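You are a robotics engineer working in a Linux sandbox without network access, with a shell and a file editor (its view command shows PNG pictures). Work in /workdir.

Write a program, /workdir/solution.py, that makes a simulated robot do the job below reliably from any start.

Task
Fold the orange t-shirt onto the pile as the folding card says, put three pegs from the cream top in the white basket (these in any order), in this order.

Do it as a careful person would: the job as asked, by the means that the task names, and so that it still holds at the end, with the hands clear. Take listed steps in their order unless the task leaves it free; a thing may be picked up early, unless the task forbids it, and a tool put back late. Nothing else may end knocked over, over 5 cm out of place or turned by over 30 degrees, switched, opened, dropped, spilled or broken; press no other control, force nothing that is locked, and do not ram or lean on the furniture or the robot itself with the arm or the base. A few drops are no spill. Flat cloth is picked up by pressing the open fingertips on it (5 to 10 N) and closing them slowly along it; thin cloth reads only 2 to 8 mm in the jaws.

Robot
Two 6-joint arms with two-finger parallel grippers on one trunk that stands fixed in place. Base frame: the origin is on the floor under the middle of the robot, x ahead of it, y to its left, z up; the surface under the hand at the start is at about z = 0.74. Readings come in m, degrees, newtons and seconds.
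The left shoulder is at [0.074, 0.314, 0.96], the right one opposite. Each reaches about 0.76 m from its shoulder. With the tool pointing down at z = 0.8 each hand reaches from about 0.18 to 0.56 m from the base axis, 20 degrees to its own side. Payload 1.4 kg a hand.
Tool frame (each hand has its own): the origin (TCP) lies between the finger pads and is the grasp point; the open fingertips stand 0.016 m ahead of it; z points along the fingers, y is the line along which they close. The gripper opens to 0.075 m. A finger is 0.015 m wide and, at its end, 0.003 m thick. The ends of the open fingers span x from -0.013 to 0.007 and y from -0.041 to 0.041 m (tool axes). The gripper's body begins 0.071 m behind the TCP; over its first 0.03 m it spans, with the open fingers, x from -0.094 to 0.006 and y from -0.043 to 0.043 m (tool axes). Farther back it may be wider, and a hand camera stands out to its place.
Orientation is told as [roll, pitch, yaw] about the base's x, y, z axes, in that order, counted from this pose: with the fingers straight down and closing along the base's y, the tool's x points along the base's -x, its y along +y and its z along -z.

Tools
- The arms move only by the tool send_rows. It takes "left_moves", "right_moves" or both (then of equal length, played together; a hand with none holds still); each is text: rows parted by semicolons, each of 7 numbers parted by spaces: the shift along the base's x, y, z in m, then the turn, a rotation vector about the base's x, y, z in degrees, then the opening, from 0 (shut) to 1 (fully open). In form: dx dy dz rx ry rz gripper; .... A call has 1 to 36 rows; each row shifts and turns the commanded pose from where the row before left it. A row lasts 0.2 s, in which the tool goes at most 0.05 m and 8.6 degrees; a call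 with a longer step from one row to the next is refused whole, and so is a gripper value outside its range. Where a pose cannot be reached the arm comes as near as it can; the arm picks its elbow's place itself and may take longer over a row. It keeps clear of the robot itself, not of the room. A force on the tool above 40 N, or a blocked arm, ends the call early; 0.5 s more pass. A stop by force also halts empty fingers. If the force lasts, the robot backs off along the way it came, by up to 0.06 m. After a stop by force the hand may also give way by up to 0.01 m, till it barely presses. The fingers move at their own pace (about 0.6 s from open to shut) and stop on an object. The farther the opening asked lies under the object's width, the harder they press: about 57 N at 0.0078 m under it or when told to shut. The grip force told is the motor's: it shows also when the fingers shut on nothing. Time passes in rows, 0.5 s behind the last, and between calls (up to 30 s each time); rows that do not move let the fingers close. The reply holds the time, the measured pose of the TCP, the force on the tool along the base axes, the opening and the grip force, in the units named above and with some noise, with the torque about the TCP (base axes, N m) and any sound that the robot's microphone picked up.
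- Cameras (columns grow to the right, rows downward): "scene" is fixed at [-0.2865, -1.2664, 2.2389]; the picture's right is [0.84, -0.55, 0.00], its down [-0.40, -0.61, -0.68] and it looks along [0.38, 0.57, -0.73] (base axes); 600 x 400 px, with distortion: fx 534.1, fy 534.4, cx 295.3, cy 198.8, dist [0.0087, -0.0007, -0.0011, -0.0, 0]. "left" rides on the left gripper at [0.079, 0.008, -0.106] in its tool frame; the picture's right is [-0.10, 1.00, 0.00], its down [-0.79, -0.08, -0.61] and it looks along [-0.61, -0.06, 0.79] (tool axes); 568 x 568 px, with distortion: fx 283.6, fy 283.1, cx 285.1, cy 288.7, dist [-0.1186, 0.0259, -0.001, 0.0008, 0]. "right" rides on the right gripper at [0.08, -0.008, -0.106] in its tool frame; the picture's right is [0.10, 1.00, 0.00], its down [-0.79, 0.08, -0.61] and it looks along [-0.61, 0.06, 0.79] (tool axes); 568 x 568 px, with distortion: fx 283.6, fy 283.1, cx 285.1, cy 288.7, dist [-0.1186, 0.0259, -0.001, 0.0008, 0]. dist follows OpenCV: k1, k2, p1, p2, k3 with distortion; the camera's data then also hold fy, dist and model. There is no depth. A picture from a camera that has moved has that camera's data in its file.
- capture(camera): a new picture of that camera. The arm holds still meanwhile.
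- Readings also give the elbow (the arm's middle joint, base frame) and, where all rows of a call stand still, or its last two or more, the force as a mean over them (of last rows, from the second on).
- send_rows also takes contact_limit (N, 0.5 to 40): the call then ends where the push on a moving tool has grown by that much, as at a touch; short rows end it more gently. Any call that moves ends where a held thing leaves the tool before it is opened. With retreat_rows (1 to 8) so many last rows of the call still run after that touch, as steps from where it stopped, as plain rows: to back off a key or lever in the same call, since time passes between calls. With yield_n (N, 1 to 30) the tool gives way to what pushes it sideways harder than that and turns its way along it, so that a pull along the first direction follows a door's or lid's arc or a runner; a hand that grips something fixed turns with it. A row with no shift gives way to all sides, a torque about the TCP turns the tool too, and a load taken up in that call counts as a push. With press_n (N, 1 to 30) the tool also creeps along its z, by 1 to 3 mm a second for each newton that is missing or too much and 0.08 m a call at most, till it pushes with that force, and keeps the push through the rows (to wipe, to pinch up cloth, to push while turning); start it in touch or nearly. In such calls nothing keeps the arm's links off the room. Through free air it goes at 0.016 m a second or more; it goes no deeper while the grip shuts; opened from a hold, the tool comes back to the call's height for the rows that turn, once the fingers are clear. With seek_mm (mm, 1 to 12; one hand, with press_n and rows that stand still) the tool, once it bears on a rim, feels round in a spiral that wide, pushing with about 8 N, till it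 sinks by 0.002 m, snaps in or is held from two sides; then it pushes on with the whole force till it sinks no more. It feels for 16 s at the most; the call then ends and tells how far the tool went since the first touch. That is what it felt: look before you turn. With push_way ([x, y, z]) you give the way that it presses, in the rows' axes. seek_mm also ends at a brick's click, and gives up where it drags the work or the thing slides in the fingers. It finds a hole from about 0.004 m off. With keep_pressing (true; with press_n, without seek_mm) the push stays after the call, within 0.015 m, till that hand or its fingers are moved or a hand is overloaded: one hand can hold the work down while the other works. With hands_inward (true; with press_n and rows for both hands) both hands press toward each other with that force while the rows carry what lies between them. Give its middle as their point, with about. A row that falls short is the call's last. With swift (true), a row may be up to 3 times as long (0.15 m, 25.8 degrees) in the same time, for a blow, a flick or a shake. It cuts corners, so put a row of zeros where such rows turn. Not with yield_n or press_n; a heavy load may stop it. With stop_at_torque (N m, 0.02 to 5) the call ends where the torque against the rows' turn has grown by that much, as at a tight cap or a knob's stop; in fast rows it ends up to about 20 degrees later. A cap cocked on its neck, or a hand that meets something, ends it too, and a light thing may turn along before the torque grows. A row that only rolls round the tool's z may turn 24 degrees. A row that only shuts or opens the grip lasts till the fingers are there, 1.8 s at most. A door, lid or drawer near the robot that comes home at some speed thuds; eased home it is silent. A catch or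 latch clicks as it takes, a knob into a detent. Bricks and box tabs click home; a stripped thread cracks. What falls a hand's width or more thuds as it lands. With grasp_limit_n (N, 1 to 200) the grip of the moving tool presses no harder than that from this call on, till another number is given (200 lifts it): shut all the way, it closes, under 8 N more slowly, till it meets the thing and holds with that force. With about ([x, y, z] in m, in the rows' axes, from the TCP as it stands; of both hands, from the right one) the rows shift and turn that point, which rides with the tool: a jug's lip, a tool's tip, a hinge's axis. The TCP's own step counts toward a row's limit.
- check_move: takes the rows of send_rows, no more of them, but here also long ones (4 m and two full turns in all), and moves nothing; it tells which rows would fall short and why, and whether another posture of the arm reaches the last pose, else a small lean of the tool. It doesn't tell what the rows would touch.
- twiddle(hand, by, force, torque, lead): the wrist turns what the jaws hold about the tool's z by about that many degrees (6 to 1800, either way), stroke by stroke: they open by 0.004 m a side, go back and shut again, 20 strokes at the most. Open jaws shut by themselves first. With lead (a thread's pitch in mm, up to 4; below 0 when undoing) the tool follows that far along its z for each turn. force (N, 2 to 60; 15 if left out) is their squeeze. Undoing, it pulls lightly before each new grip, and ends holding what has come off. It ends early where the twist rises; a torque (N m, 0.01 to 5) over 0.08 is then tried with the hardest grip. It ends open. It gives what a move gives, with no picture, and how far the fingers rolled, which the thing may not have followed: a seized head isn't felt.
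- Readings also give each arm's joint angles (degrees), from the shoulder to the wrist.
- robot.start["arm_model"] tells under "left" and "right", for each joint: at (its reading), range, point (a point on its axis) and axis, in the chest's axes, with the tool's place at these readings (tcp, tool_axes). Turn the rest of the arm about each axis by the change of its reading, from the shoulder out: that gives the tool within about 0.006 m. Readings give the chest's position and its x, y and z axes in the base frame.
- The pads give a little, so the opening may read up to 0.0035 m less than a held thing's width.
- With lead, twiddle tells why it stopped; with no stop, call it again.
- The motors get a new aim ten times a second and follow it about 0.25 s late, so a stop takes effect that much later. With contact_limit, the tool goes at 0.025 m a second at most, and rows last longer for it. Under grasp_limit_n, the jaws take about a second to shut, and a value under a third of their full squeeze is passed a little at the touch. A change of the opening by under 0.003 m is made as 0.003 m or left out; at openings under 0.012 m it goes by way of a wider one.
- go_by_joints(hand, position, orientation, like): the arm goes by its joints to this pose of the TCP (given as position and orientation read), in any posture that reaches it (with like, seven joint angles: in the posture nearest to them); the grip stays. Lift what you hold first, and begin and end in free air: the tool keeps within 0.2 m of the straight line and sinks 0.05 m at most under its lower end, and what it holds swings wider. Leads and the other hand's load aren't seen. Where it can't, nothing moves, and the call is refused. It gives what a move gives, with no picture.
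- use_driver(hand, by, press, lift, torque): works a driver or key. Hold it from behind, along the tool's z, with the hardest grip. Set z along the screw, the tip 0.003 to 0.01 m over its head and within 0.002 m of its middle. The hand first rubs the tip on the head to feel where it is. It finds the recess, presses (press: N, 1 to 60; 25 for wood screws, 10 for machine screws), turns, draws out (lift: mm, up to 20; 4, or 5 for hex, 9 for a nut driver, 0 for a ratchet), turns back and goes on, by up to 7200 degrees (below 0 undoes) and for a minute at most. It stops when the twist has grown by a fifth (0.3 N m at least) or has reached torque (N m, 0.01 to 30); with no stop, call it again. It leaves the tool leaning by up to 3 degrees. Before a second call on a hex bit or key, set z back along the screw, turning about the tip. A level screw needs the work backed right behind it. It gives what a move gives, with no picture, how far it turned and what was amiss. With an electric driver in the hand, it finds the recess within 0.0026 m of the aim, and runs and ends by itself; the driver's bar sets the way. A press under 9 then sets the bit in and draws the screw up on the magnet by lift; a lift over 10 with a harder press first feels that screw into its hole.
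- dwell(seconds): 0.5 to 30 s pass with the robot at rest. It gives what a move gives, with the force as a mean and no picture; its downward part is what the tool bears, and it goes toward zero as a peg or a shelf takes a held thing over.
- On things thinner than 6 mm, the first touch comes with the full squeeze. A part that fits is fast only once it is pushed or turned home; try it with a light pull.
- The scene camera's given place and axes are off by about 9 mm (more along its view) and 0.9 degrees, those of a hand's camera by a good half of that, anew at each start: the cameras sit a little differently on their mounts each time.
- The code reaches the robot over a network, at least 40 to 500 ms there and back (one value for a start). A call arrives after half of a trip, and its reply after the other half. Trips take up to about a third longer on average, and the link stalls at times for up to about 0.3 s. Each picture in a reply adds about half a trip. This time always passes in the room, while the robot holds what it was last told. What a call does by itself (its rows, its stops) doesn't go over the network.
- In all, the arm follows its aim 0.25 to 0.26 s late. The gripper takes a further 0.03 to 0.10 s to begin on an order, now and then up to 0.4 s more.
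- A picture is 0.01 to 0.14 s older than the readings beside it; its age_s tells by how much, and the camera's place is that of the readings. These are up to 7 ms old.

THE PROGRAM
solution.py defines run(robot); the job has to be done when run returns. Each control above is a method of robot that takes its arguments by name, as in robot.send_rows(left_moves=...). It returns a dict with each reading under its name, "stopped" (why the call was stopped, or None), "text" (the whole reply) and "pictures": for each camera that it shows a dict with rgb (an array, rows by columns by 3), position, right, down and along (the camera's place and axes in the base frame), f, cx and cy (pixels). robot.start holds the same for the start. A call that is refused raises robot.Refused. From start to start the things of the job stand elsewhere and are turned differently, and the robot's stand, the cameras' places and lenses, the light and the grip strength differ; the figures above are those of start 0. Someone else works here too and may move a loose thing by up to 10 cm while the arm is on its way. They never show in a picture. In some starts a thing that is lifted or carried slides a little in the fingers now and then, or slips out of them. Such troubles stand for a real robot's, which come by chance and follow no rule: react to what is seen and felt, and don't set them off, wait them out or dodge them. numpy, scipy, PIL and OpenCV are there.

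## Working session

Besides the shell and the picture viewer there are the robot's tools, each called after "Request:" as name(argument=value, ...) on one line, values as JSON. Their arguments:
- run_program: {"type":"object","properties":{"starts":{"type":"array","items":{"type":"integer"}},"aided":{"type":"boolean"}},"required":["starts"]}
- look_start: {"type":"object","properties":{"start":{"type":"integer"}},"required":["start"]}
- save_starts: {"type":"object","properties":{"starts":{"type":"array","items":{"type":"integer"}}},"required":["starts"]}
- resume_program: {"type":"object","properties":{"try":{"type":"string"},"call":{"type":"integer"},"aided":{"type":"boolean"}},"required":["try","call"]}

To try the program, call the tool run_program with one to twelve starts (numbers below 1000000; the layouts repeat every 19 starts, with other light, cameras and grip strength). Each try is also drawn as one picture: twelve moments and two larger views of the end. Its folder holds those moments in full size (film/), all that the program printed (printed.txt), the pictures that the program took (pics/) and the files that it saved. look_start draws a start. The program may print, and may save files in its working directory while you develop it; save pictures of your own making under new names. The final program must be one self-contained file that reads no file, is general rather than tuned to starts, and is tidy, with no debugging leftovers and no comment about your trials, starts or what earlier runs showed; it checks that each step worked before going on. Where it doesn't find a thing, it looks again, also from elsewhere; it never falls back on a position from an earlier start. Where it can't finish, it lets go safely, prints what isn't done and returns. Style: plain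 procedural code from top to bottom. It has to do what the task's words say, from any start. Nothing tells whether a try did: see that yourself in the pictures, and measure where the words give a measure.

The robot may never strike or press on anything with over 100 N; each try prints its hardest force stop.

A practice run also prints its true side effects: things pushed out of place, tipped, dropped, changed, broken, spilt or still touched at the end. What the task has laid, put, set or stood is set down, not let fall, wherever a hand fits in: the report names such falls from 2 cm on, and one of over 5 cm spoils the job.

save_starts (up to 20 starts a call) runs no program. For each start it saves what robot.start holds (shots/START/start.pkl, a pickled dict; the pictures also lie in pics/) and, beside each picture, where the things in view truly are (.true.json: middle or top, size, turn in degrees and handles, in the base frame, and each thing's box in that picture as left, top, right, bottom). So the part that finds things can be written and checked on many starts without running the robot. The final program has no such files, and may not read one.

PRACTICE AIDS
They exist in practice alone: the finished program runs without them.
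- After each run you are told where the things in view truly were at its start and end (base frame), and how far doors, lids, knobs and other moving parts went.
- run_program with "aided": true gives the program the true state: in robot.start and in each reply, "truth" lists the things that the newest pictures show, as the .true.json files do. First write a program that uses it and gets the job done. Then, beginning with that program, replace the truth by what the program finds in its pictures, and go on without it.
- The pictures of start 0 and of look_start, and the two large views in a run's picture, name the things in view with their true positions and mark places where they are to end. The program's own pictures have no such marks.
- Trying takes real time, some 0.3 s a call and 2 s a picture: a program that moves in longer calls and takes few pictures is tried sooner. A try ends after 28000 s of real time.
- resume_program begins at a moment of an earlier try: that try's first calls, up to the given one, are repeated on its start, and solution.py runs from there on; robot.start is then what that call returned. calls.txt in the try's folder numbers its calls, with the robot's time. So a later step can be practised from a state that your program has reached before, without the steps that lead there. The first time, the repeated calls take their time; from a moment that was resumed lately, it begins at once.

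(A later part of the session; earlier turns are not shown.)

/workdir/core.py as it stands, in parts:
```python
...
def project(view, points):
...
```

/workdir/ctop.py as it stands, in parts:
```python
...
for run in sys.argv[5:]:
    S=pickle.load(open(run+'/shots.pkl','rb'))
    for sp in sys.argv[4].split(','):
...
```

Request:
run_program(starts=[19,22,35,26,31,29], aided=true)

```text
start 19: the program ran to its end; ended at 229 s after 129 calls; force stops 0; side effects: shirt pile was pushed out of place; prize shirt is still touched; picture: runs/024_start19/film.png
truly, at the start (base frame, m): orange t-shirt middle [0.465, -0.079, 0.742], its own corners (two of the hem, then the upper outer ends) [[0.63, -0.312, 0.742], [0.297, -0.309, 0.742], [0.213, 0.038, 0.743], [0.718, 0.034, 0.743]], the middle of its top edge [0.466, 0.124, 0.742], 100% lying open; peg middle [0.22, -0.562, 0.746], turned -78.0 degrees; peg middle [0.338, 0.467, 0.746], turned -148.0 degrees; peg middle [0.436, 0.449, 0.746], turned 176.0 degrees; folded orange t-shirt middle [0.397, -0.503, 0.771], turned -92.0 degrees; folded orange t-shirt middle [0.395, -0.503, 0.75], turned -95.0 degrees; white basket middle [0.424, 0.294, 0.765], turned -95.0 degrees; blue scrap tray middle [0.28, -0.71, 0.751], turned -90.0 degrees
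truly, at the end (base frame, m): orange t-shirt middle [0.369, 0.048, 0.753], its own corners (two of the hem, then the upper outer ends) [[0.28, 0.07, 0.767], [0.293, -0.001, 0.754], [0.335, 0.051, 0.755], [0.331, 0.009, 0.749]], the middle of its top edge [0.257, 0.052, 0.742], 25% lying open; peg middle [0.22, -0.562, 0.746], turned -78.0 degrees; white basket top [0.424, 0.294, 0.744], turned -95.0 degrees; peg middle [0.338, 0.467, 0.746], turned -148.0 degrees; peg middle [0.436, 0.449, 0.746], turned 176.0 degrees; folded orange t-shirt middle [0.383, -0.194, 0.771], turned -83.0 degrees; folded orange t-shirt middle [0.383, -0.188, 0.75], turned -86.0 degrees; white basket middle [0.424, 0.294, 0.765], turned -95.0 degrees
^^^^^^^^^^^^^^^^^^^^^^^^^^^^^^^^^^^^^^^^^^^^^^^^^^^^^^^^^^^^^^^^^^^^^^^^^^^
        CLOTH + 0.002, 0.055)
        ^^^^^^^^^^^^^^^^^^^^^
  File "solution.py", line 665, in pinch
    raise Trouble("the fingers do not get hold of the cloth")
<run_path>.Trouble: the fingers do not get hold of the cloth

start 22: the program ran to its end; ended at 260 s after 152 calls; force stops 0; side effects: none; picture: runs/024_start22/film.png
truly, at the start (base frame, m): orange t-shirt middle [0.465, 0.009, 0.742], its own corners (two of the hem, then the upper outer ends) [[0.295, 0.238, 0.742], [0.629, 0.243, 0.742], [0.719, -0.103, 0.743], [0.214, -0.109, 0.743]], the middle of its top edge [0.468, -0.194, 0.742], 100% lying open; peg middle [0.537, -0.613, 0.746], turned 54.0 degrees; white basket top [0.444, 0.425, 0.744], turned -81.0 degrees; peg middle [0.255, 0.39, 0.746], turned 168.0 degrees; peg middle [0.411, 0.652, 0.746], turned -37.0 degrees; blue scrap tray middle [0.28, -0.61, 0.751], turned -90.0 degrees; folded orange t-shirt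 middle [0.376, -0.388, 0.771], turned -80.0 degrees; folded orange t-shirt middle [0.375, -0.378, 0.75], turned -83.0 degrees; new wheel middle [0.265, -0.745, 0.75], turned -90.0 degrees; white basket middle [0.444, 0.425, 0.765], turned -81.0 degrees; folding card middle [0.725, -0.421, 0.881], turned -103.0 degrees; gumball machine leaflet middle [0.679, -0.815, 0.873], turned -90.0 degrees
truly, at the end (base frame, m): orange t-shirt middle [0.35, -0.35, 0.784], its own corners (two of the hem, then the upper outer ends) [[0.382, -0.24, 0.759], [0.407, -0.268, 0.748], [0.371, -0.422, 0.79], [0.364, -0.405, 0.791]], the middle of its top edge [0.456, -0.387, 0.783], 32% lying open; peg middle [0.537, -0.613, 0.746], turned 54.0 degrees; white basket top [0.444, 0.425, 0.744], turned -81.0 degrees; peg middle [0.255, 0.39, 0.746], turned 168.0 degrees; peg middle [0.411, 0.652, 0.746], turned -37.0 degrees; folded orange t-shirt middle [0.364, -0.385, 0.771], turned -83.0 degrees; folded orange t-shirt middle [0.364, -0.382, 0.75], turned -87.0 degrees; white basket middle [0.444, 0.425, 0.765], turned -81.0 degrees; blue scrap tray middle [0.28, -0.61, 0.751], turned -90.0 degrees

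start 35: the program ran to its end; ended at 283 s after 156 calls; force stops 2, the hardest at 40 N; side effects: none; picture: runs/024_start35/film.png
truly, at the start (base frame, m): orange t-shirt middle [0.515, -0.142, 0.742], its own corners (two of the hem, then the upper outer ends) [[0.334, 0.079, 0.742], [0.666, 0.101, 0.742], [0.775, -0.24, 0.743], [0.271, -0.272, 0.743]], the middle of its top edge [0.529, -0.344, 0.742], 100% lying open; peg middle [0.42, 0.519, 0.746], turned -2.0 degrees; white basket top [0.48, 0.338, 0.744], turned -93.0 degrees; peg middle [0.647, 0.315, 0.746], turned -105.0 degrees; peg middle [0.275, -0.62, 0.746], turned 6.0 degrees; folded orange t-shirt middle [0.482, -0.506, 0.771], turned -112.0 degrees; folded orange t-shirt middle [0.48, -0.498, 0.75], turned -115.0 degrees; white basket middle [0.48, 0.338, 0.765], turned -93.0 degrees; blue scrap tray middle [0.33, -0.76, 0.751], turned -90.0 degrees
truly, at the end (base frame, m): orange t-shirt middle [0.423, -0.439, 0.798], its own corners (two of the hem, then the upper outer ends) [[0.505, -0.502, 0.795], [0.491, -0.536, 0.797], [0.454, -0.435, 0.811], [0.41, -0.401, 0.824]], the middle of its top edge [0.492, -0.388, 0.805], 28% lying open; peg middle [0.42, 0.519, 0.746], turned -2.0 degrees; white basket top [0.48, 0.338, 0.744], turned -93.0 degrees; peg middle [0.647, 0.315, 0.746], turned -105.0 degrees; peg middle [0.275, -0.62, 0.746], turned 6.0 degrees; folded orange t-shirt middle [0.438, -0.467, 0.771], turned -117.0 degrees; folded orange t-shirt middle [0.44, -0.472, 0.75], turned -118.0 degrees; white basket middle [0.48, 0.338, 0.765], turned -93.0 degrees
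Not done: the pile is not back in its place.

start 26: the program ran to its end; ended at 347 s after 172 calls; force stops 0; side effects: none; picture: runs/024_start26/film.png
truly, at the start (base frame, m): orange t-shirt middle [0.564, -0.191, 0.742], its own corners (two of the hem, then the upper outer ends) [[0.444, 0.068, 0.742], [0.771, 0.005, 0.742], [0.79, -0.352, 0.743], [0.294, -0.256, 0.743]], the middle of its top edge [0.525, -0.39, 0.742], 100% lying open; peg middle [0.373, -0.571, 0.746], turned 114.0 degrees; white basket top [0.552, 0.199, 0.744], turned -75.0 degrees; peg middle [0.348, 0.297, 0.746], turned -174.0 degrees; peg middle [0.34, 0.18, 0.746], turned 50.0 degrees; folded orange t-shirt middle [0.556, -0.583, 0.771], turned -80.0 degrees; white basket middle [0.552, 0.199, 0.765], turned -75.0 degrees; folded orange t-shirt middle [0.555, -0.574, 0.75], turned -82.0 degrees; blue scrap tray middle [0.38, -0.81, 0.751], turned -90.0 degrees
truly, at the end (base frame, m): orange t-shirt middle [0.528, -0.568, 0.798], its own corners (two of the hem, then the upper outer ends) [[0.635, -0.545, 0.787], [0.551, -0.511, 0.783], [0.561, -0.532, 0.806], [0.549, -0.609, 0.787]], the middle of its top edge [0.641, -0.567, 0.783], 25% lying open; peg middle [0.373, -0.571, 0.746], turned 114.0 degrees; white basket top [0.552, 0.199, 0.744], turned -75.0 degrees; peg middle [0.348, 0.297, 0.746], turned -174.0 degrees; peg middle [0.34, 0.18, 0.746], turned 50.0 degrees; white basket middle [0.552, 0.199, 0.765], turned -75.0 degrees; folded orange t-shirt middle [0.543, -0.576, 0.771], turned -81.0 degrees; folded orange t-shirt middle [0.54, -0.561, 0.75], turned -82.0 degrees

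start 31: the program ran to its end; ended at 281 s after 138 calls; force stops 0; side effects: shirt pile was pushed out of place; prize shirt is still touched; picture: runs/024_start31/film.png
truly, at the start (base frame, m): orange t-shirt middle [0.515, -0.129, 0.742], its own corners (two of the hem, then the upper outer ends) [[0.687, -0.356, 0.742], [0.354, -0.365, 0.742], [0.26, -0.02, 0.743], [0.764, -0.008, 0.743]], the middle of its top edge [0.51, 0.074, 0.742], 100% lying open; peg middle [0.302, -0.567, 0.746], turned 100.0 degrees; white basket top [0.774, 0.462, 0.744], turned 83.0 degrees; peg middle [0.459, 0.412, 0.746], turned -123.0 degrees; peg middle [0.37, 0.468, 0.746], turned 174.0 degrees; folded orange t-shirt middle [0.495, -0.55, 0.771], turned -92.0 degrees; folded orange t-shirt middle [0.493, -0.549, 0.75], turned -95.0 degrees; blue scrap tray middle [0.33, -0.76, 0.751], turned -90.0 degrees
truly, at the end (base frame, m): orange t-shirt middle [0.371, 0.082, 0.752], its own corners (two of the hem, then the upper outer ends) [[0.283, 0.082, 0.752], [0.298, 0.039, 0.747], [0.328, 0.103, 0.754], [0.346, 0.073, 0.758]], the middle of its top edge [0.263, 0.059, 0.745], 26% lying open; peg middle [0.302, -0.567, 0.746], turned 100.0 degrees; white basket top [0.774, 0.462, 0.744], turned 83.0 degrees; peg middle [0.459, 0.412, 0.746], turned -123.0 degrees; peg middle [0.37, 0.468, 0.746], turned 174.0 degrees; folded orange t-shirt middle [0.397, -0.181, 0.771], turned -81.0 degrees; folded orange t-shirt middle [0.399, -0.178, 0.75], turned -85.0 degrees
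^^^^^^^^^^^^^^^^^^^^^^^^^^^^^^^^^^^^^^^^^^^^^^^^^^^^^^^^^^^^^^^^^^^^^^^^^^^
        CLOTH + 0.002, 0.055)
        ^^^^^^^^^^^^^^^^^^^^^
  File "solution.py", line 665, in pinch
    raise Trouble("the fingers do not get hold of the cloth")
<run_path>.Trouble: the fingers do not get hold of the cloth

start 29: the program ran to its end; ended at 309 s after 163 calls; force stops 0; side effects: none; picture: runs/024_start29/film.png
truly, at the start (base frame, m): orange t-shirt middle [0.515, -0.229, 0.742], its own corners (two of the hem, then the upper outer ends) [[0.688, -0.456, 0.742], [0.355, -0.466, 0.742], [0.259, -0.122, 0.743], [0.764, -0.107, 0.743]], the middle of its top edge [0.509, -0.026, 0.742], 100% lying open; peg middle [0.279, -0.692, 0.746], turned 87.0 degrees; white basket top [0.737, 0.261, 0.744], turned -5.0 degrees; peg middle [0.364, 0.388, 0.746], turned 28.0 degrees; peg middle [0.338, 0.171, 0.746], turned 116.0 degrees
truly, at the end (base frame, m): orange t-shirt middle [0.464, -0.607, 0.796], its own corners (two of the hem, then the upper outer ends) [[0.548, -0.558, 0.786], [0.437, -0.534, 0.783], [0.485, -0.57, 0.807], [0.509, -0.633, 0.783]], the middle of its top edge [0.571, -0.572, 0.783], 27% lying open; peg middle [0.279, -0.692, 0.746], turned 87.0 degrees; white basket top [0.737, 0.261, 0.744], turned -5.0 degrees; peg middle [0.364, 0.388, 0.746], turned 28.0 degrees; peg middle [0.338, 0.171, 0.746], turned 116.0 degrees; folded orange t-shirt middle [0.486, -0.603, 0.771], turned -65.0 degrees; folded orange t-shirt middle [0.483, -0.59, 0.75], turned -64.0 degrees
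```

```bash
cd /workdir; for r in runs/024_*; do echo == $r; sed -n '/^TURNED/,$p' $r/say.txt | grep -vE '^  #|^above|^down|^near|^slid|^MARK|^cheapest' | cut -c1-200; done; python3 ctop.py v/a.png 6 0.0012 packet:right,round0:right,end:right,end:left,done,patted runs/024_*
```

```text
== runs/024_start19
TURNED [ 5.5413  0.9103 33.1142]
pinched [0.0056, 0.0041] [51.4, 46.3] l [-6.7  0.4  2.6] rot [ 1.6  0.7 -1.1] r [ 1.8 -3.1 -0.8] rot [0.9 0.6 0.5]
NECK [0.3027 0.0167] 52
half end l [-1.3 -4.5  4.4] rot [ 0.3 -0.   0.1] r [1.  3.6 3. ] rot [ 0.4 -0.9 -0.6]
PACKET [ 0.4538 -0.0117  0.0361] [11.7493  0.7629  2.9903] 184
PACKET [0.4191 0.0225 1.5727] [  12.2141   -6.6654 -116.1479] 197
PACKET [0.3723 0.0553 3.2259] [  12.3197  -14.6988 -115.6682] 77
PILE [ 0.4033 -0.4926 -0.023 ] [  7.773    1.7603 -53.5123] 116 error [ -4.85     0.3507 -22.1407] 0.7609698 stack (array([-2., -0.]), -3.0)
laying place [ 0.38  -0.18   0.077] [-0.0233  0.3126  0.1   ] left reach 0.5918811121169097 slant 0.047505613427355264 strain 0.08000000000000002
PILE [ 0.3828 -0.181   0.1263] [ 2.8098 -0.9927 49.2961] 72 error [ -0.8622   3.5988 -29.9243] 0.7422656 stack (array([1., 6.]), -3.0)
BOTH [-0.8527 -6.3473  8.5872] [array([  0.7221, -11.4438, -20.6989]), array([ -2.8781,   8.5257, -54.7479])]
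PACKET [0.3714 0.0561 3.2002] [ -0.9696   0.7722 -25.6943] 59
OPEN END [0.1694 0.1711] {'left': array([-4.4787, -1.6768,  2.7213]), 'right': array([-16.0928, -11.6639,  -4.2041])}
pinched [0.0052, 0.0041] [56.5, 50.1] l [1.3 0.3 1.2] rot [ 0.5  1.4 -0.8] r [ 0.7 -0.8 -1.8] rot [0.3 0.6 0.9]
pinched [0.0033] [56.4] r [-0.5 -2.8 -3. ] rot [-0.   0.7  0.9]
pinched [0.0033] [55.0] r [-4.9 -4.2 -3. ] rot [-1.1  0.6  1.2]
pinched [0.0026] [57.0] r [-1.  -2.9 -2.8] rot [0.  0.7 0.8]
pinched [0.0022] [57.3] r [-3.8 -4.5 -3.5] rot [-0.8  0.9  1.2]
Traceback (most recent call last):
  File "solution.py", line 1821, in run
    _run(Spy(robot))
    ~~~~^^^^^^^^^^^^
  File "solution.py", line 1749, in run
    lay_on_pile(job, half_fold(job, strip, width))
    ~~~~~~~~~~~^^^^^^^^^^^^^^^^^^^^^^^^^^^^^^^^^^^
  File "solution.py", line 1472, in lay_on_pile
    turn_over(job, packet)
    ~~~~~~~~~^^^^^^^^^^^^^
  File "solution.py", line 1400, in turn_over
    pinch(job, dict.fromkeys(HANDS, VAR["least"]), lambda hand, attempt: end_grasp(
    ~~~~~^^^^^^^^^^^^^^^^^^^^^^^^^^^^^^^^^^^^^^^^^^^^^^^^^^^^^^^^^^^^^^^^^^^^^^^^^^
  File "solution.py", line 665, in pinch
    raise Trouble("the fingers do not get hold of the cloth")
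<run_path>.Trouble: the fingers do not get hold of the cloth

== runs/024_start22
TURNED [  8.7699   1.4643 -25.9832]
pinched [0.0043, 0.0042] [52.4, 52.7] l [ 3.8  2.8 -1.2] rot [-1.1  1.3 -0.3] r [-0.1 -3.9 -0.8] rot [ 0.1  1.4 -0. ]
NECK [ 0.3108 -0.0073] 58
half end l [-0.6 -2.5  2.2] rot [-0.3  0.4  0.3] r [-1.9  1.   4.4] rot [ 0.2  0.5 -0.1]
PACKET [ 0.4611 -0.0289 -0.0099] [ 7.6371 -7.5949 16.1068] 258
PACKET [0.4193 0.0205 1.6375] [  8.7773  -5.0954 -28.3466] 250
PACKET [0.3696 0.0747 3.2768] [  9.5932  -5.3315 -64.7736] 181
PILE [ 0.3822 -0.3843  0.1428] [13.4052 -0.991  -0.4114] 68 error [  8.8322   4.979  -14.6172] 0.73948795 stack (array([ 1., 10.]), -3.0)
laying place [ 0.38   -0.18    0.1428] [-0.0022  0.2043  0.    ] left reach 0.582789691333767 slant -0.13212775907047103 strain 0.07999999999999996
PILE [ 0.3777 -0.1888  0.2657] [ -2.2669  -8.8361 122.8543] 104 error [ 5.9955  2.3649 38.424 ] 0.7181921 stack (array([1., 8.]), -2.0)
BOTH [ 4.9774 -2.8369 13.7799] [array([ 4.9319, -3.9612, -4.4472]), array([  2.5184,  11.103 , -26.071 ])]
PACKET [0.3683 0.0745 3.2759] [-1.3092 -0.1941 -0.9131] 195
OPEN END [0.1758 0.1856] {'left': array([-21.472 , -14.795 , -11.4164]), 'right': array([-17.1139, -12.7649,  -9.204 ])}
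pinched [0.0029, 0.0035] [52.8, 52.8] l [-1.   2.9 -2.4] rot [ 0.6  2.  -0.6] r [ 2.7  1.3 -1.6] rot [0.9 1.  0.3]
pinched [0.0029, 0.0039] [53.2, 53.3] l [ 2.5  2.9 -2.3] rot [ 0.2  1.1 -0.6] r [ 0.8 -1.8 -2.5] rot [-0.2  1.4  0.5]
pinched [0.0029, 0.0045] [53.0, 14.5] l [-0.2  1.8 -1.9] rot [ 0.5  1.2 -0.8] r [-3.8 -3.5 -3.1] rot [-0.8  1.   1.1]
pinched [0.0036] [52.7] l [-2.2  1.6 -2.1] rot [ 0.7  1.2 -0.9]
over l [ 0.7 -1.2  5.2] rot [ 0.1 -0.   0.2] r [3.2 4.6 3.6] rot [ 0.7 -0.1 -0.6]
landed l [ 0.2 -2.7  6.6] rot [0.1 0.2 0.6] r [-2.3  2.5  1.5] rot [-0.7 -0.1  0.7] ([-9.0, 40.0], -555, -153, 'top', 45)
DONE ([-8.0, 41.0], -226, -124, 'top', 37)
SQUARE 6 true ([-8.0, 41.0], -244, -134, 'top', 30) pile [ -4.9774   2.8369 -13.7799]
push [-0.02  -0.093] -0.04910513402314115 [[0.0, 0.0], [inf, 0.0]]
pushed r [ 1.  7. -4.] rot [-0.3 -0.8 -0.1]
PILE [ 0.3817 -0.2737  0.0532] [   2.212    15.4286 -138.6917] 111 error [  8.5485  12.5088 -86.7504] 0.69301367 stack (array([1., 6.]), -3.0)
push [-0.0054 -0.1104] 0.08958657397604282 [[0.0, 0.0], [inf, 0.0]]
pushed r [ 0.8  6.4 -3.8] rot [-0.3 -1.   0.5]
PILE [ 0.373  -0.3736  0.0184] [  -9.2129   10.6439 -124.4426] 124 error [ 11.5663  12.4183 -86.6998] 0.6615109 stack (array([0., 3.]), -4.0)
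HOME [  -9.2129   10.6439 -124.4426] ([-10.0, 36.0], -65, 308, 'top', 30)
== runs/024_start26
TURNED [ 12.3968  10.4732 -72.1365]
pinched [0.0032, 0.0051] [56.1, 47.2] l [ 4.1  0.3 -0.4] rot [-0.5  1.1 -0.1] r [-4.4  1.4  1.6] rot [-0.4  1.1  1.2]
NECK [ 0.3123 -0.0086] 35
half end l [-5.8 -2.2  1.5] rot [ 1.4  0.1 -0.7] r [-3.7  7.3  4.1] rot [-0.6 -0.1  0.4]
PACKET [ 0.5172 -0.1063 -0.3782] [ 5.2853 -6.5715 -6.038 ] 203
PACKET [ 0.469  -0.0828  1.3883] [ 10.392    0.3727 -93.4245] 217
PACKET [ 0.4077 -0.0681  3.2261] [   7.7119   -8.0547 -115.504 ] 161
PILE [ 0.5472 -0.5821  0.1647] [ 1.7883  3.3887 -8.1556] 111 error [7.1544 3.5733 6.0489] 0.8111271 stack (array([1., 9.]), -2.0)
laying place [ 0.44   -0.3     0.0647] [-0.1072  0.2821 -0.1   ] left reach 0.7205188006766583 slant 0.248479363197057 strain 0.6800000000000003
PILE [ 0.4547 -0.3139  0.2826] [ 14.7035 -13.8788 217.8508] 104 error [ 5.3553  1.346  36.6332] 0.7427716 stack (array([2., 6.]), -3.0)
PILE [ 0.4493 -0.3037  0.2848] [  9.2605  -3.7123 220.0833] 92 error [ 4.7689  2.4343 38.8658] 0.74109226 stack (array([1., 5.]), -2.0)
PILE [ 0.4448 -0.2971  0.1317] [ 4.7931  2.9388 66.9646] 69 error [ 5.285   8.0061 -9.5332] 0.7167533 stack (array([2., 5.]), -2.0)
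BOTH [-4.7767 -0.2484 33.1729] [array([-19.4876,  -6.1568, -59.1798]), array([  3.3448,  11.1265, -45.7317])]
PACKET [ 0.4094 -0.067   3.2487] [ 1.6665  1.0072 22.6192] 158
OPEN END [0.1772 0.1806] {'left': array([-18.4805, -10.8662,  -4.6242]), 'right': array([-15.228 , -10.9827,  -7.0183])}
pinched [0.0029, 0.0042] [55.5, 55.2] l [ 1.1  2.2 -2.3] rot [-0.5  1.4 -0.6] r [ 2.   1.  -0.4] rot [-0.3  1.   0.6]
pinched [0.0019, 0.0029] [56.0, 55.9] l [-1.1  5.3 -2.5] rot [-0.4  2.4 -0.8] r [-3.4 -2.  -1.5] rot [-0.9  0.7  1.4]
pinched [0.0035, 0.0038] [56.0, 56.2] l [-1.3  3.1 -2.3] rot [ 0.6  1.4 -0.1] r [ 0.2 -0.7 -1. ] rot [-0.7  0.5  0.9]
pinched [0.0058, 0.0029] [49.9, 55.9] l [-1.8  5.2 -3. ] rot [ 0.6  1.4 -0.4] r [-2.6 -0.7 -1.8] rot [-1.   0.5  1.6]
pinched [0.0038] [56.0] r [3.7 1.4 0.4] rot [0.8 0.5 0.3]
over l [-1.3  4.6  0.2] rot [ 0.4  1.4 -0.1] r [-1.   3.9 -1.2] rot [-0.4 -0.5 -0.3]
landed l [-0.  -3.1  7.6] rot [ 0.4  0.1 -0. ] r [-0.7 -0.4  1.1] rot [0.2 0.5 0.1] ([-18.0, 13.0], -167, -203, 'top', 66)
DONE ([-16.0, 14.0], -144, -209, 'top', 47)
SQUARE 6 true ([-16.0, 15.0], -154, -197, 'top', 41) pile [  4.7767   0.2484 -33.1729]
push [ 0.0314 -0.1461] -0.004835373386966185 [[0.0, 0.0], [0.0, 0.0]]
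pushed r [3.5 5.1 0.4] rot [ 0.5 -0.8  0.5]
PILE [ 0.4742 -0.4316  0.0573] [ -16.7657   12.0983 -112.2729] 142 error [  3.8969  11.9515 -83.9353] 0.787796 stack (array([1., 6.]), -3.0)
push [ 0.0643 -0.1544] 0.10743752464758968 [[0.0, np.float64(1.3)], [0.0, 0.0]]
pushed r [2.3 6.2 9.7] rot [-0.2  0.1 -0. ]
PILE [ 0.5326 -0.5749  0.1175] [-14.5946   7.1792 -47.1965] 111 error [  5.4471   3.5471 -23.6943] 0.7264085 stack (array([-1., 15.]), -1.0)
HOME [-14.5946   7.1792 -47.1965] ([-14.0, 10.0], -115, -200, 'top', 46)
== runs/024_start29
TURNED [ 8.8651 -0.0119 33.8549]
pinched [0.0064, 0.004] [16.5, 50.1] l [-5.3 -1.7  2.5] rot [ 0.8 -0.1 -0.6] r [ 3.6  0.7 -0.5] rot [ 0.8  0.7 -0.6]
NECK [0.3156 0.0035] 47
half end l [-2.2 -4.4  2.5] rot [-0.3 -0.4 -0.1] r [-2.   1.5  4. ] rot [0.1 0.  0.3]
PACKET [ 0.4884 -0.1045  0.3054] [  7.1213  -2.753  -28.4313] 273
PACKET [ 0.4261 -0.05    1.7711] [  1.8584  -7.7703 -52.386 ] 267
PACKET [0.3679 0.0142 3.2704] [  7.936   -5.8244 -71.1538] 217
PILE [ 0.4591 -0.6142  0.4574] [15.6977  1.0957  5.6589] 102 error [-3.3811  0.9082 -2.1193] 0.8180598 stack (array([-3.,  1.]), -2.0)
laying place [ 0.365  -0.22    0.1574] [-0.0941  0.3942 -0.3   ] left reach 0.5981365306118565 slant -0.07313755167123936 strain 0.12
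PILE [ 0.3796 -0.2381  0.5075] [ 14.6446 -18.1262 350.129 ] 108 error [ 1.3506 -0.5183 13.1031] 0.75409967 stack (array([-5., -4.]), -3.0)
PILE [ 0.374  -0.2214  0.4784] [  9.038   -1.4077 321.0287] 83 error [-0.1645  0.2234  1.4561] 0.7558214 stack (array([-5., -4.]), -3.0)
PILE [ 0.3748 -0.2216  0.4847] [  9.8278  -1.5575 327.2996] 85 error [0.6254 0.0736 7.727 ] 0.7531954 stack (array([-5., -4.]), -3.0)
BOTH [-0.1202 -4.1403  3.7535] [array([  7.5741,  -7.7735, -29.2516]), array([ -6.8247,   7.1662, -48.4894])]
PACKET [0.3664 0.0125 3.2739] [-1.5248 -1.7152  3.4753] 228
OPEN END [0.18   0.1969] {'left': array([-14.8835, -10.5147,  -6.3487]), 'right': array([-24.2509, -15.0387,  -8.1688])}
pinched [0.0062, 0.0036] [29.5, 50.3] l [0.  0.1 0.1] rot [-0.6  1.2 -0.7] r [ 5.6  0.7 -0.8] rot [1.4 1.1 0.4]
pinched [0.0056] [6.7] r [-2.8 -1.8 -0.9] rot [-0.8  0.8  1.3]
over l [-1.8 -1.1 -2.3] rot [0.3 1.4 0.3] r [ 0.8  5.8 -1. ] rot [-1.4 -0.8  0.7]
landed l [ 1.3 -7.6  9. ] rot [ 0.1 -0.6  0.3] r [0.1 2.4 2.2] rot [-0.3 -0.1  0.7] ([-18.0, 10.0], -95, -67, 'top', 44)
DONE ([-18.0, 11.0], -43, -55, 'top', 45)
SQUARE 6 true ([-18.0, 11.0], -50, -60, 'top', 40) pile [ 0.1202  4.1403 -3.7535]
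push [-0.0348 -0.1279] -0.007775350513386736 [[0.0, 0.0], [0.0, 0.0]]
pushed r [-0.7  2.1 -4.8] rot [-0.4 -0.9  0.5]
PILE [ 0.4218 -0.3364  0.4019] [ 19.3591  18.8617 -71.0401] 161 error [ -4.1047   2.9434 -57.6087] 0.7841367 stack (array([-5., -4.]), -3.0)
push [-0.0372 -0.1351] 0.027744701174098163 [[0.0, 0.0], [0.0, 0.0]]
pushed r [ 1.3  3.1 -3.6] rot [-0.4 -0.7  0.1]
PILE [ 0.4612 -0.458   0.3685] [ 20.7737  17.2974 -61.1896] 146 error [ -6.3601   0.0891 -56.1469] 0.7974532 stack (array([-4., -4.]), -3.0)
push [-0.0582 -0.145 ] 0.08893426149751082 [[0.0, inf], [0.0, 0.0]]
pushed r [12.9  4.4 12.9] rot [-1.2 -0.7  0.5]
PILE [ 0.4804 -0.6023  0.403 ] [ 21.324   11.8767 -54.3656] 79 error [ -2.011    4.6706 -39.0316] 0.70657325 stack (array([ 3., 13.]), 1.0)
HOME [ 21.324   11.8767 -54.3656] ([-22.0, 6.0], -20, -12, 'top', 41)
== runs/024_start31
TURNED [5.5565 3.4945 9.4192]
pinched [0.0064, 0.007] [16.8, 9.2] l [-5.4  0.4  1. ] rot [ 0.4  1.3 -0.7] r [5.4 1.5 0.3] rot [ 0.6  0.5 -0.5]
NECK [0.3169 0.0083] 44
half end l [-1.9 -5.1  6.5] rot [ 0.2 -0.1  0.1] r [4.  2.7 7.3] rot [ 0.   0.1 -0.7]
PACKET [ 0.486  -0.0376  0.3495] [ 6.4334 -0.0177 40.1095] 227
PACKET [0.4275 0.0179 1.7257] [   4.5151   -3.2682 -115.3872] 236
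PACKET [0.3675 0.0718 3.2304] [   7.5421   -8.2226 -102.2606] 142
PILE [ 0.4913 -0.5427 -0.038 ] [ 2.1309 -4.7493 30.9252] 102 error [ -3.2767   2.1733 -17.3519] 0.7680209 stack (array([-2.,  1.]), -3.0)
laying place [ 0.38  -0.17   0.062] [-0.1113  0.3727  0.1   ] left reach 0.5870000718536091 slant 0.2781403866612244 strain 0.07999999999999997
PILE [ 0.3934 -0.1692  0.1165] [13.3969  0.7597 54.5201] 108 error [  2.0988   8.0592 -54.818 ] 0.7056436 stack (array([2., 3.]), -4.0)
BOTH [-0.311  -3.7564 14.1275] [array([  1.2909, -11.7892, -27.6927]), array([ -0.6947,   5.5689, -74.3684])]
PACKET [0.3663 0.0746 3.2322] [-1.2734  2.8621  1.8447] 154
OPEN END [0.1776 0.1774] {'left': array([-19.2283, -13.9707,  -8.8405]), 'right': array([-17.9708, -12.8024,  -8.8561])}
pinched [0.0046, 0.0029] [6.1, 54.9] l [ 2.6 -1.   0.1] rot [-0.2  1.3 -0.6] r [ 4.2 -0.8 -0.4] rot [0.8 1.  0.2]
pinched [0.0, 0.0023] [42.2, 54.8] l [-27.4   3.3  -4.1] rot [ 6.1  1.9 -3.2] r [-2.5 -2.1 -2.6] rot [-0.2  0.7  0.5]
pinched [0.0012, 0.0026] [55.9, 55.1] l [ 5.1  3.5 -1.5] rot [-0.5  1.4  0. ] r [ 3.5 -0.5 -2.5] rot [1.1 0.7 0.1]
pinched [0.0064, 0.0023] [11.7, 55.6] l [ 3.4  0.2 -1.3] rot [-0.4  1.1 -0.8] r [-7.1 -4.9 -2.9] rot [-1.4  1.1  1.2]
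pinched [0.002] [55.4] r [-4.5 -4.  -2.4] rot [-0.8  1.3  1.3]
Traceback (most recent call last):
  File "solution.py", line 1821, in run
    _run(Spy(robot))
    ~~~~^^^^^^^^^^^^
  File "solution.py", line 1749, in run
    lay_on_pile(job, half_fold(job, strip, width))
    ~~~~~~~~~~~^^^^^^^^^^^^^^^^^^^^^^^^^^^^^^^^^^^
  File "solution.py", line 1472, in lay_on_pile
    turn_over(job, packet)
    ~~~~~~~~~^^^^^^^^^^^^^
  File "solution.py", line 1400, in turn_over
    pinch(job, dict.fromkeys(HANDS, VAR["least"]), lambda hand, attempt: end_grasp(
    ~~~~~^^^^^^^^^^^^^^^^^^^^^^^^^^^^^^^^^^^^^^^^^^^^^^^^^^^^^^^^^^^^^^^^^^^^^^^^^^
  File "solution.py", line 665, in pinch
    raise Trouble("the fingers do not get hold of the cloth")
<run_path>.Trouble: the fingers do not get hold of the cloth

== runs/024_start35
TURNED [  16.3246   16.5593 -102.3831]
pinched [0.0033, 0.0043] [58.1, 47.6] l [ 0.2  1.4 -0.7] rot [-0.3  0.6 -0.5] r [ 1.  -5.6 -1.5] rot [1.1 1.5 0. ]
NECK [0.316  0.0057] 45
half end l [-7.1 -0.1  5. ] rot [ 0.8 -0.1 -0.1] r [-3.   4.3  3.2] rot [ 0.2  0.3 -0.5]
PACKET [ 0.5065 -0.1053 -0.3528] [ 4.0768 -2.8316 49.5558] 180
PACKET [ 0.4569 -0.0204  1.1583] [  13.6586   -7.7223 -154.0551] 172
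PACKET [0.3907 0.0653 2.8073] [  10.6556  -14.7147 -170.2581] 120
PILE [ 0.488  -0.4963 -0.3995] [-0.7673 -6.8956 24.5587] 91 error [  2.9435  10.3436 -16.139 ] 0.8069902 stack (array([-5.,  7.]), -3.0)
laying place [ 0.455  -0.2    -0.0995] [-0.033   0.2963  0.3   ] left reach 0.6841707638999865 slant 0.360355808587264 strain 0.5199999999999999
PILE [ 0.4661 -0.2216 -0.0525] [ 11.0954 -21.5582  47.0114] 138 error [ 6.2264  1.141  34.1664] 0.74906194 stack (array([ 11., -28.]), -5.0)
BOTH [-16.7527   3.7915  20.8611] [array([-22.3802,   8.8908, -35.692 ]), array([ 4.2081,  0.7101, 36.115 ])]
PACKET [0.389  0.0668 2.8441] [-1.6563  1.526  36.796 ] 106
OPEN END [0.1678 0.1805] {'left': array([-15.1982, -12.2047,  -9.4194]), 'right': array([-20.4896, -12.9556,  -6.3463])}
pinched [0.0053, 0.0023] [53.8, 57.8] l [5.4 0.7 1. ] rot [-0.7  0.6 -0.1] r [-2.  -1.4 -2.2] rot [-0.1  1.4  0.4]
pinched [0.0017] [45.7] r [-7.4 -0.9 -2.9] rot [-0.5  1.7  0.9]
pinched [0.0033] [58.1] r [-0.3 -2.7 -2.7] rot [ 0.2  1.  -0. ]
pinched [0.0033] [58.1] r [-1.7 -1.9 -2.7] rot [0.4 1.2 0.6]
over l [-0.6 -0.8 -2.7] rot [0.8 0.5 0.2] r [ 2.2  3.2 -1.9] rot [-0.   0.4  0.4]
landed l [-6.8 -0.7  4.7] rot [ 1.3  0.3 -0.3] r [-3.9  1.8 -0.2] rot [0.1 0.6 1.3] ([-31.0, 20.0], -277, -236, 'top', 60)
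DONE ([-23.0, 22.0], -308, -401, 'top', 58)
SQUARE 0 true ([-25.0, 24.0], -252, -246, 'top', 52) pile [ 16.7527  -3.7915 -20.8611]
push [ 0.0315 -0.1369] -0.16685305008308005 [[0.0, 0.0], [inf, inf]]
pushed r [ 0.4  3.5 -8.5] rot [-0.2 -1.   0.1]
PILE [ 0.4582 -0.3423 -0.4472] [  -7.3374   15.3527 -214.5444] 56 error [ -10.7359   12.4224 -133.6435] 0.7556573 stack (array([ 8., -8.]), 0.0)
push [ 0.0756 -0.126 ] 0.047691301340035464 [[0.0, 0.0], [inf, 0.0]]
pushed r [-1.3  8.8 -6.4] rot [-1.2 -0.3  0. ]
PILE [ 0.4266 -0.4506 -0.6421] [ -45.32     38.0401 -242.6197] 50 error [ -14.4412   17.1266 -171.4922] 0.71659696 stack (array([ 4., -4.]), -1.0)
PILE [ 0.4398 -0.4543 -0.7515] [  13.2028   -3.7478 -109.3933] 82 error [  -1.2384   13.3788 -280.8855] 0.7836227 stack (array([ 4., -4.]), -1.0)
HOME [ -48.2056   42.0083 -352.013 ] ([-26.0, 18.0], -346, -424, 'top', 54)
```

View /workdir/v/a.png

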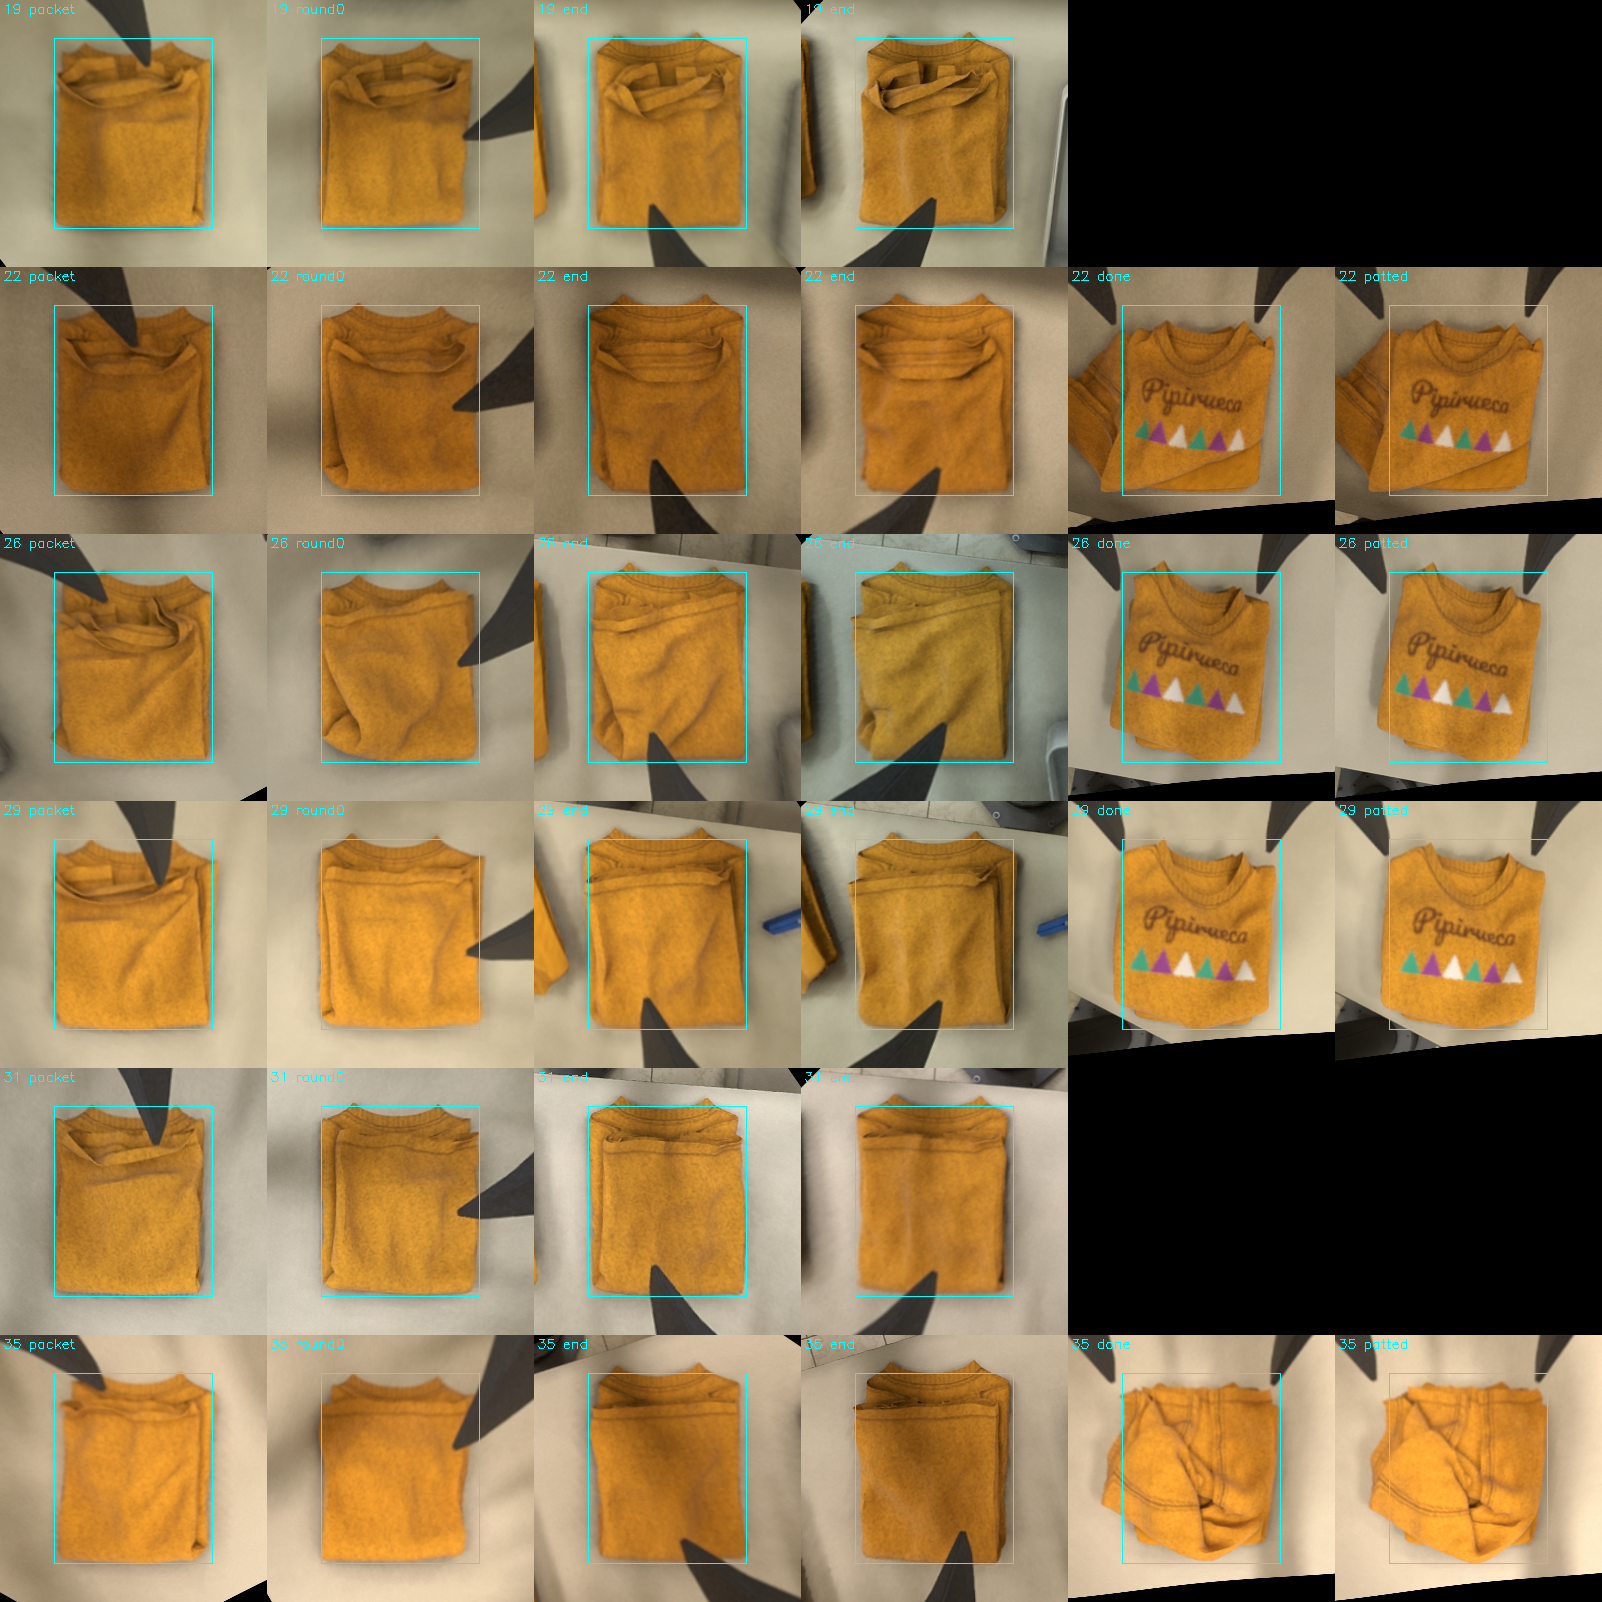

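```bash
cd /workdir && cat > vh.py <<'E'
# vh.py out cols size tag:cam[:idx],... runs : raw shots; scene shots are cropped around the pile
import pickle,sys,cv2,numpy as np
from core import *
T=[];nc,N=int(sys.argv[2]),int(sys.argv[3])
for run in sys.argv[5:]:
    S=pickle.load(open(run+'/shots.pkl','rb'))
    for sp in sys.argv[4].split(','):
        tag,cam,i=(sp.split(':')+['',''])[:3]
        V=[v for t,v in S if t==tag and (not cam or v['name']==cam)]
        if not V: T.append(np.zeros((N,N,3),np.uint8)); continue
        v=V[min(int(i or -1),len(V)-1)]; im=v['rgb']
        if v['name']=='scene':
            c=project(v,np.array([[.38,-.1,.85]]))[0].astype(int); im=cv2.getRectSubPix(np.ascontiguousarray(im),(160,160),(float(c[0]),float(c[1])))
        im=cv2.resize(np.ascontiguousarray(im),(N,N),interpolation=cv2.INTER_CUBIC if im.shape[0]<N else cv2.INTER_AREA); cv2.putText(im,run.split('start')[-1]+' '+tag,(3,13),0,0.45,(0,255,255),1); T.append(im)
while len(T)%nc: T.append(T[0]*0)
cv2.imwrite(sys.argv[1],np.vstack([np.hstack(T[i:i+nc]) for i in range(0,len(T),nc)])[:,:,::-1])
E
python3 vh.py v/b.png 5 330 hanging:right,hanging:scene,over:right,landed:right,landed:scene runs/024_start{22,26,29,35}; grep -n "stop=[^N]" runs/024_start35/say.txt | cut -c1-250; python3 - <<'E'
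import pickle,numpy as np,sys
sys.path.insert(0,'/workdir')
from core import *
np.set_printoptions(precision=0,suppress=True,linewidth=200)
for r in ('runs/024_start35','runs/024_start29'):
    L=pickle.load(open(r+'/log.pkl','rb'))
    n0,job,e=pickle.load(open(f'{r}/mark_end.pkl','rb')); n1=pickle.load(open(f'{r}/mark_done.pkl','rb'))[0]
    print(r); last=None
    for k in range(n0,n1+1):
        for t in L[k][2].get('truth',[]):
            if t['name']=='orange t-shirt' and 'own_corners' in t and t['own_corners']!=last:
                last=t['own_corners']; C=np.array(t['own_corners']+[t['neck']])
                print('  ',k,*[np.r_[p[:2],p[2]-.74]*1000 for p in C],L[k][2].get('left_width'),L[k][2].get('right_width'))
E
```

```text
204:  #148 send_rows [] t=269.8 wall=1825 stop=stopped in row 4 (right hand): the force on the tool passed its limit at 40 N (the readings are from after the stop); the commanded pose is now the measured one | r [0.4544, -0.2213, 0.7689] F[-5.1, -1.8
205:  #149 send_rows [] t=271.1 wall=1839 stop=stopped in row 4 (right hand): the force on the tool passed its limit at 40 N (the readings are from after the stop); the commanded pose is now the measured one | r [0.4429, -0.2448, 0.7618] F[-3.4, -2.5
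runs/024_start35
   104 [318. 101.   7.] [301.  60.   9.] [393. 106.  20.] [355.  46.  16.] [281.  94.   2.] None None
   106 [317. 101.   6.] [300.  60.  11.] [392. 106.  19.] [355.  46.  15.] [281.  94.   2.] 0.0495 0.0495
   107 [311. 106.  11.] [292.  63.  14.] [381. 108.  20.] [343.  49.  15.] [288.  99.   5.] 0.0053 0.0023
   108 [312. 106.  10.] [294.  61.   9.] [382. 109.  19.] [346.  50.  17.] [286. 104.   3.] 0.0053 0.0597
   109 [311. 107.  10.] [293.  62.   9.] [382. 109.  19.] [345.  49.  16.] [285. 106.   2.] 0.0053 0.0597
   112 [309. 110.   8.] [286.  71.  10.] [378. 107.  20.] [337.  51.  16.] [280. 112.   3.] 0.0053 0.0017
   113 [305. 112.  10.] [278.  81.   9.] [375. 106.  21.] [329.  54.  16.] [277. 122.   2.] 0.0053 0.065
   114 [305. 112.  10.] [278.  79.   9.] [375. 106.  21.] [329.  54.  16.] [277. 121.   2.] 0.0053 0.065
   117 [301. 116.  14.] [269.  74.  11.] [370. 104.  21.] [319.  57.  16.] [273. 128.   2.] 0.0053 0.0033
   118 [304. 112.  12.] [277.  65.  10.] [376. 106.  20.] [328.  54.  16.] [275. 119.   2.] 0.0053 0.0693
   119 [304. 111.  12.] [277.  65.  10.] [375. 106.  20.] [328.  53.  16.] [275. 119.   2.] 0.0053 0.0693
   122 [301. 117.  15.] [268.  71.  11.] [370. 103.  20.] [317.  57.  14.] [273. 129.   2.] 0.0053 0.0033
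   123 [386.  95. 231.] [378.  43. 237.] [440.  90. 173.] [371. 103. 155.] [414. 146. 206.] 0.005 0.0033
   124 [380.  98. 232.] [375.  40. 233.] [429.  94. 169.] [358. 106. 158.] [407. 147. 204.] None None
   125 [378.  97. 233.] [372.  39. 232.] [421.  96. 167.] [348. 102. 162.] [398. 149. 203.] None None
   126 [ 293. -183.  209.] [ 296. -240.  211.] [ 339. -173.  145.] [ 268. -179.  135.] [ 305. -126.  180.] 0.005 0.0033
   127 [ 293. -183.  209.] [ 295. -240.  211.] [ 338. -173.  145.] [ 267. -176.  135.] [ 307. -126.  180.] None None
   128 [ 293. -183.  208.] [ 296. -240.  211.] [ 340. -173.  145.] [ 269. -180.  134.] [ 304. -125.  181.] None None
   129 [ 479. -206.   73.] [ 468. -257.   58.] [ 457. -183.   68.] [ 408. -172.   96.] [ 464. -133.   61.] 0.005 0.0033
   130 [ 479. -207.   73.] [ 468. -257.   58.] [ 458. -184.   68.] [ 409. -172.   96.] [ 465. -134.   61.] None None
   131 [ 479. -207.   73.] [ 468. -257.   58.] [ 458. -184.   68.] [ 409. -173.   96.] [ 465. -134.   61.] None None
   132 [ 531. -224.   59.] [ 534. -256.   60.] [ 464. -185.   72.] [ 418. -173.   98.] [ 487. -136.   73.] 0.0248 0.0244
   133 [ 532. -223.   58.] [ 534. -256.   60.] [ 462. -184.   72.] [ 413. -169.   94.] [ 482. -132.   68.] 0.0749 0.0244
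runs/024_start29
   118 [288.  25.   6.] [298. -36.   8.] [345.  49.  12.] [346. -21.  10.] [262.  -6.   2.] None None
   120 [288.  25.   6.] [299. -36.   8.] [344.  49.  12.] [347. -21.  11.] [262.  -6.   2.] 0.0488 0.0512
   121 [283.  24.  10.] [298. -39.  11.] [334.  48.  13.] [341. -21.  10.] [272.  -5.   7.] 0.0062 0.0036
   122 [283.  24.  10.] [313. -37.  15.] [335.  49.  12.] [345. -20.   8.] [269.  -1.   5.] 0.0062 0.06
   123 [282.  24.  10.] [306. -40.   9.] [334.  49.  12.] [344. -21.   9.] [268.   0.   4.] 0.0062 0.06
   125 [282.  24.  10.] [306. -40.   8.] [334.  49.  12.] [344. -21.   9.] [268.  -1.   4.] 0.0062 0.0538
   126 [280.  25.   7.] [291. -40.  10.] [332.  47.  14.] [333. -23.   9.] [264.   0.  11.] 0.0062 0.0056
   128 [380.  31. 248.] [419.  88. 157.] [379.  57. 184.] [403. -14. 181.] [359.  13. 253.] 0.006 0.0032
   129 [377.  33. 245.] [409.  93. 152.] [374.  58. 183.] [391. -13. 176.] [360.  13. 250.] None None
   130 [378.  34. 245.] [392.  93. 147.] [365.  57. 184.] [392. -11. 175.] [360.  13. 247.] None None
   131 [ 263. -260.  225.] [ 258. -192.  111.] [ 244. -246.  162.] [ 290. -302.  156.] [ 256. -287.  224.] 0.006 0.0032
   132 [ 263. -260.  225.] [ 262. -190.  112.] [ 244. -246.  162.] [ 291. -301.  156.] [ 256. -287.  224.] None None
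   133 [ 263. -260.  225.] [ 260. -190.  111.] [ 244. -246.  162.] [ 290. -302.  156.] [ 256. -287.  224.] None None
   134 [ 430. -182.   69.] [ 332. -139.   42.] [ 380. -179.   65.] [ 401. -243.   43.] [ 419. -208.   69.] 0.006 0.0032
   135 [ 430. -183.   69.] [ 333. -139.   42.] [ 380. -179.   66.] [ 401. -243.   43.] [ 418. -209.   69.] None None
   136 [ 430. -182.   69.] [ 333. -139.   42.] [ 380. -179.   66.] [ 401. -243.   43.] [ 418. -209.   69.] None None
   137 [ 444. -169.   47.] [ 333. -139.   42.] [ 379. -180.   69.] [ 401. -243.   43.] [ 466. -182.   43.] 0.0252 0.0252
```

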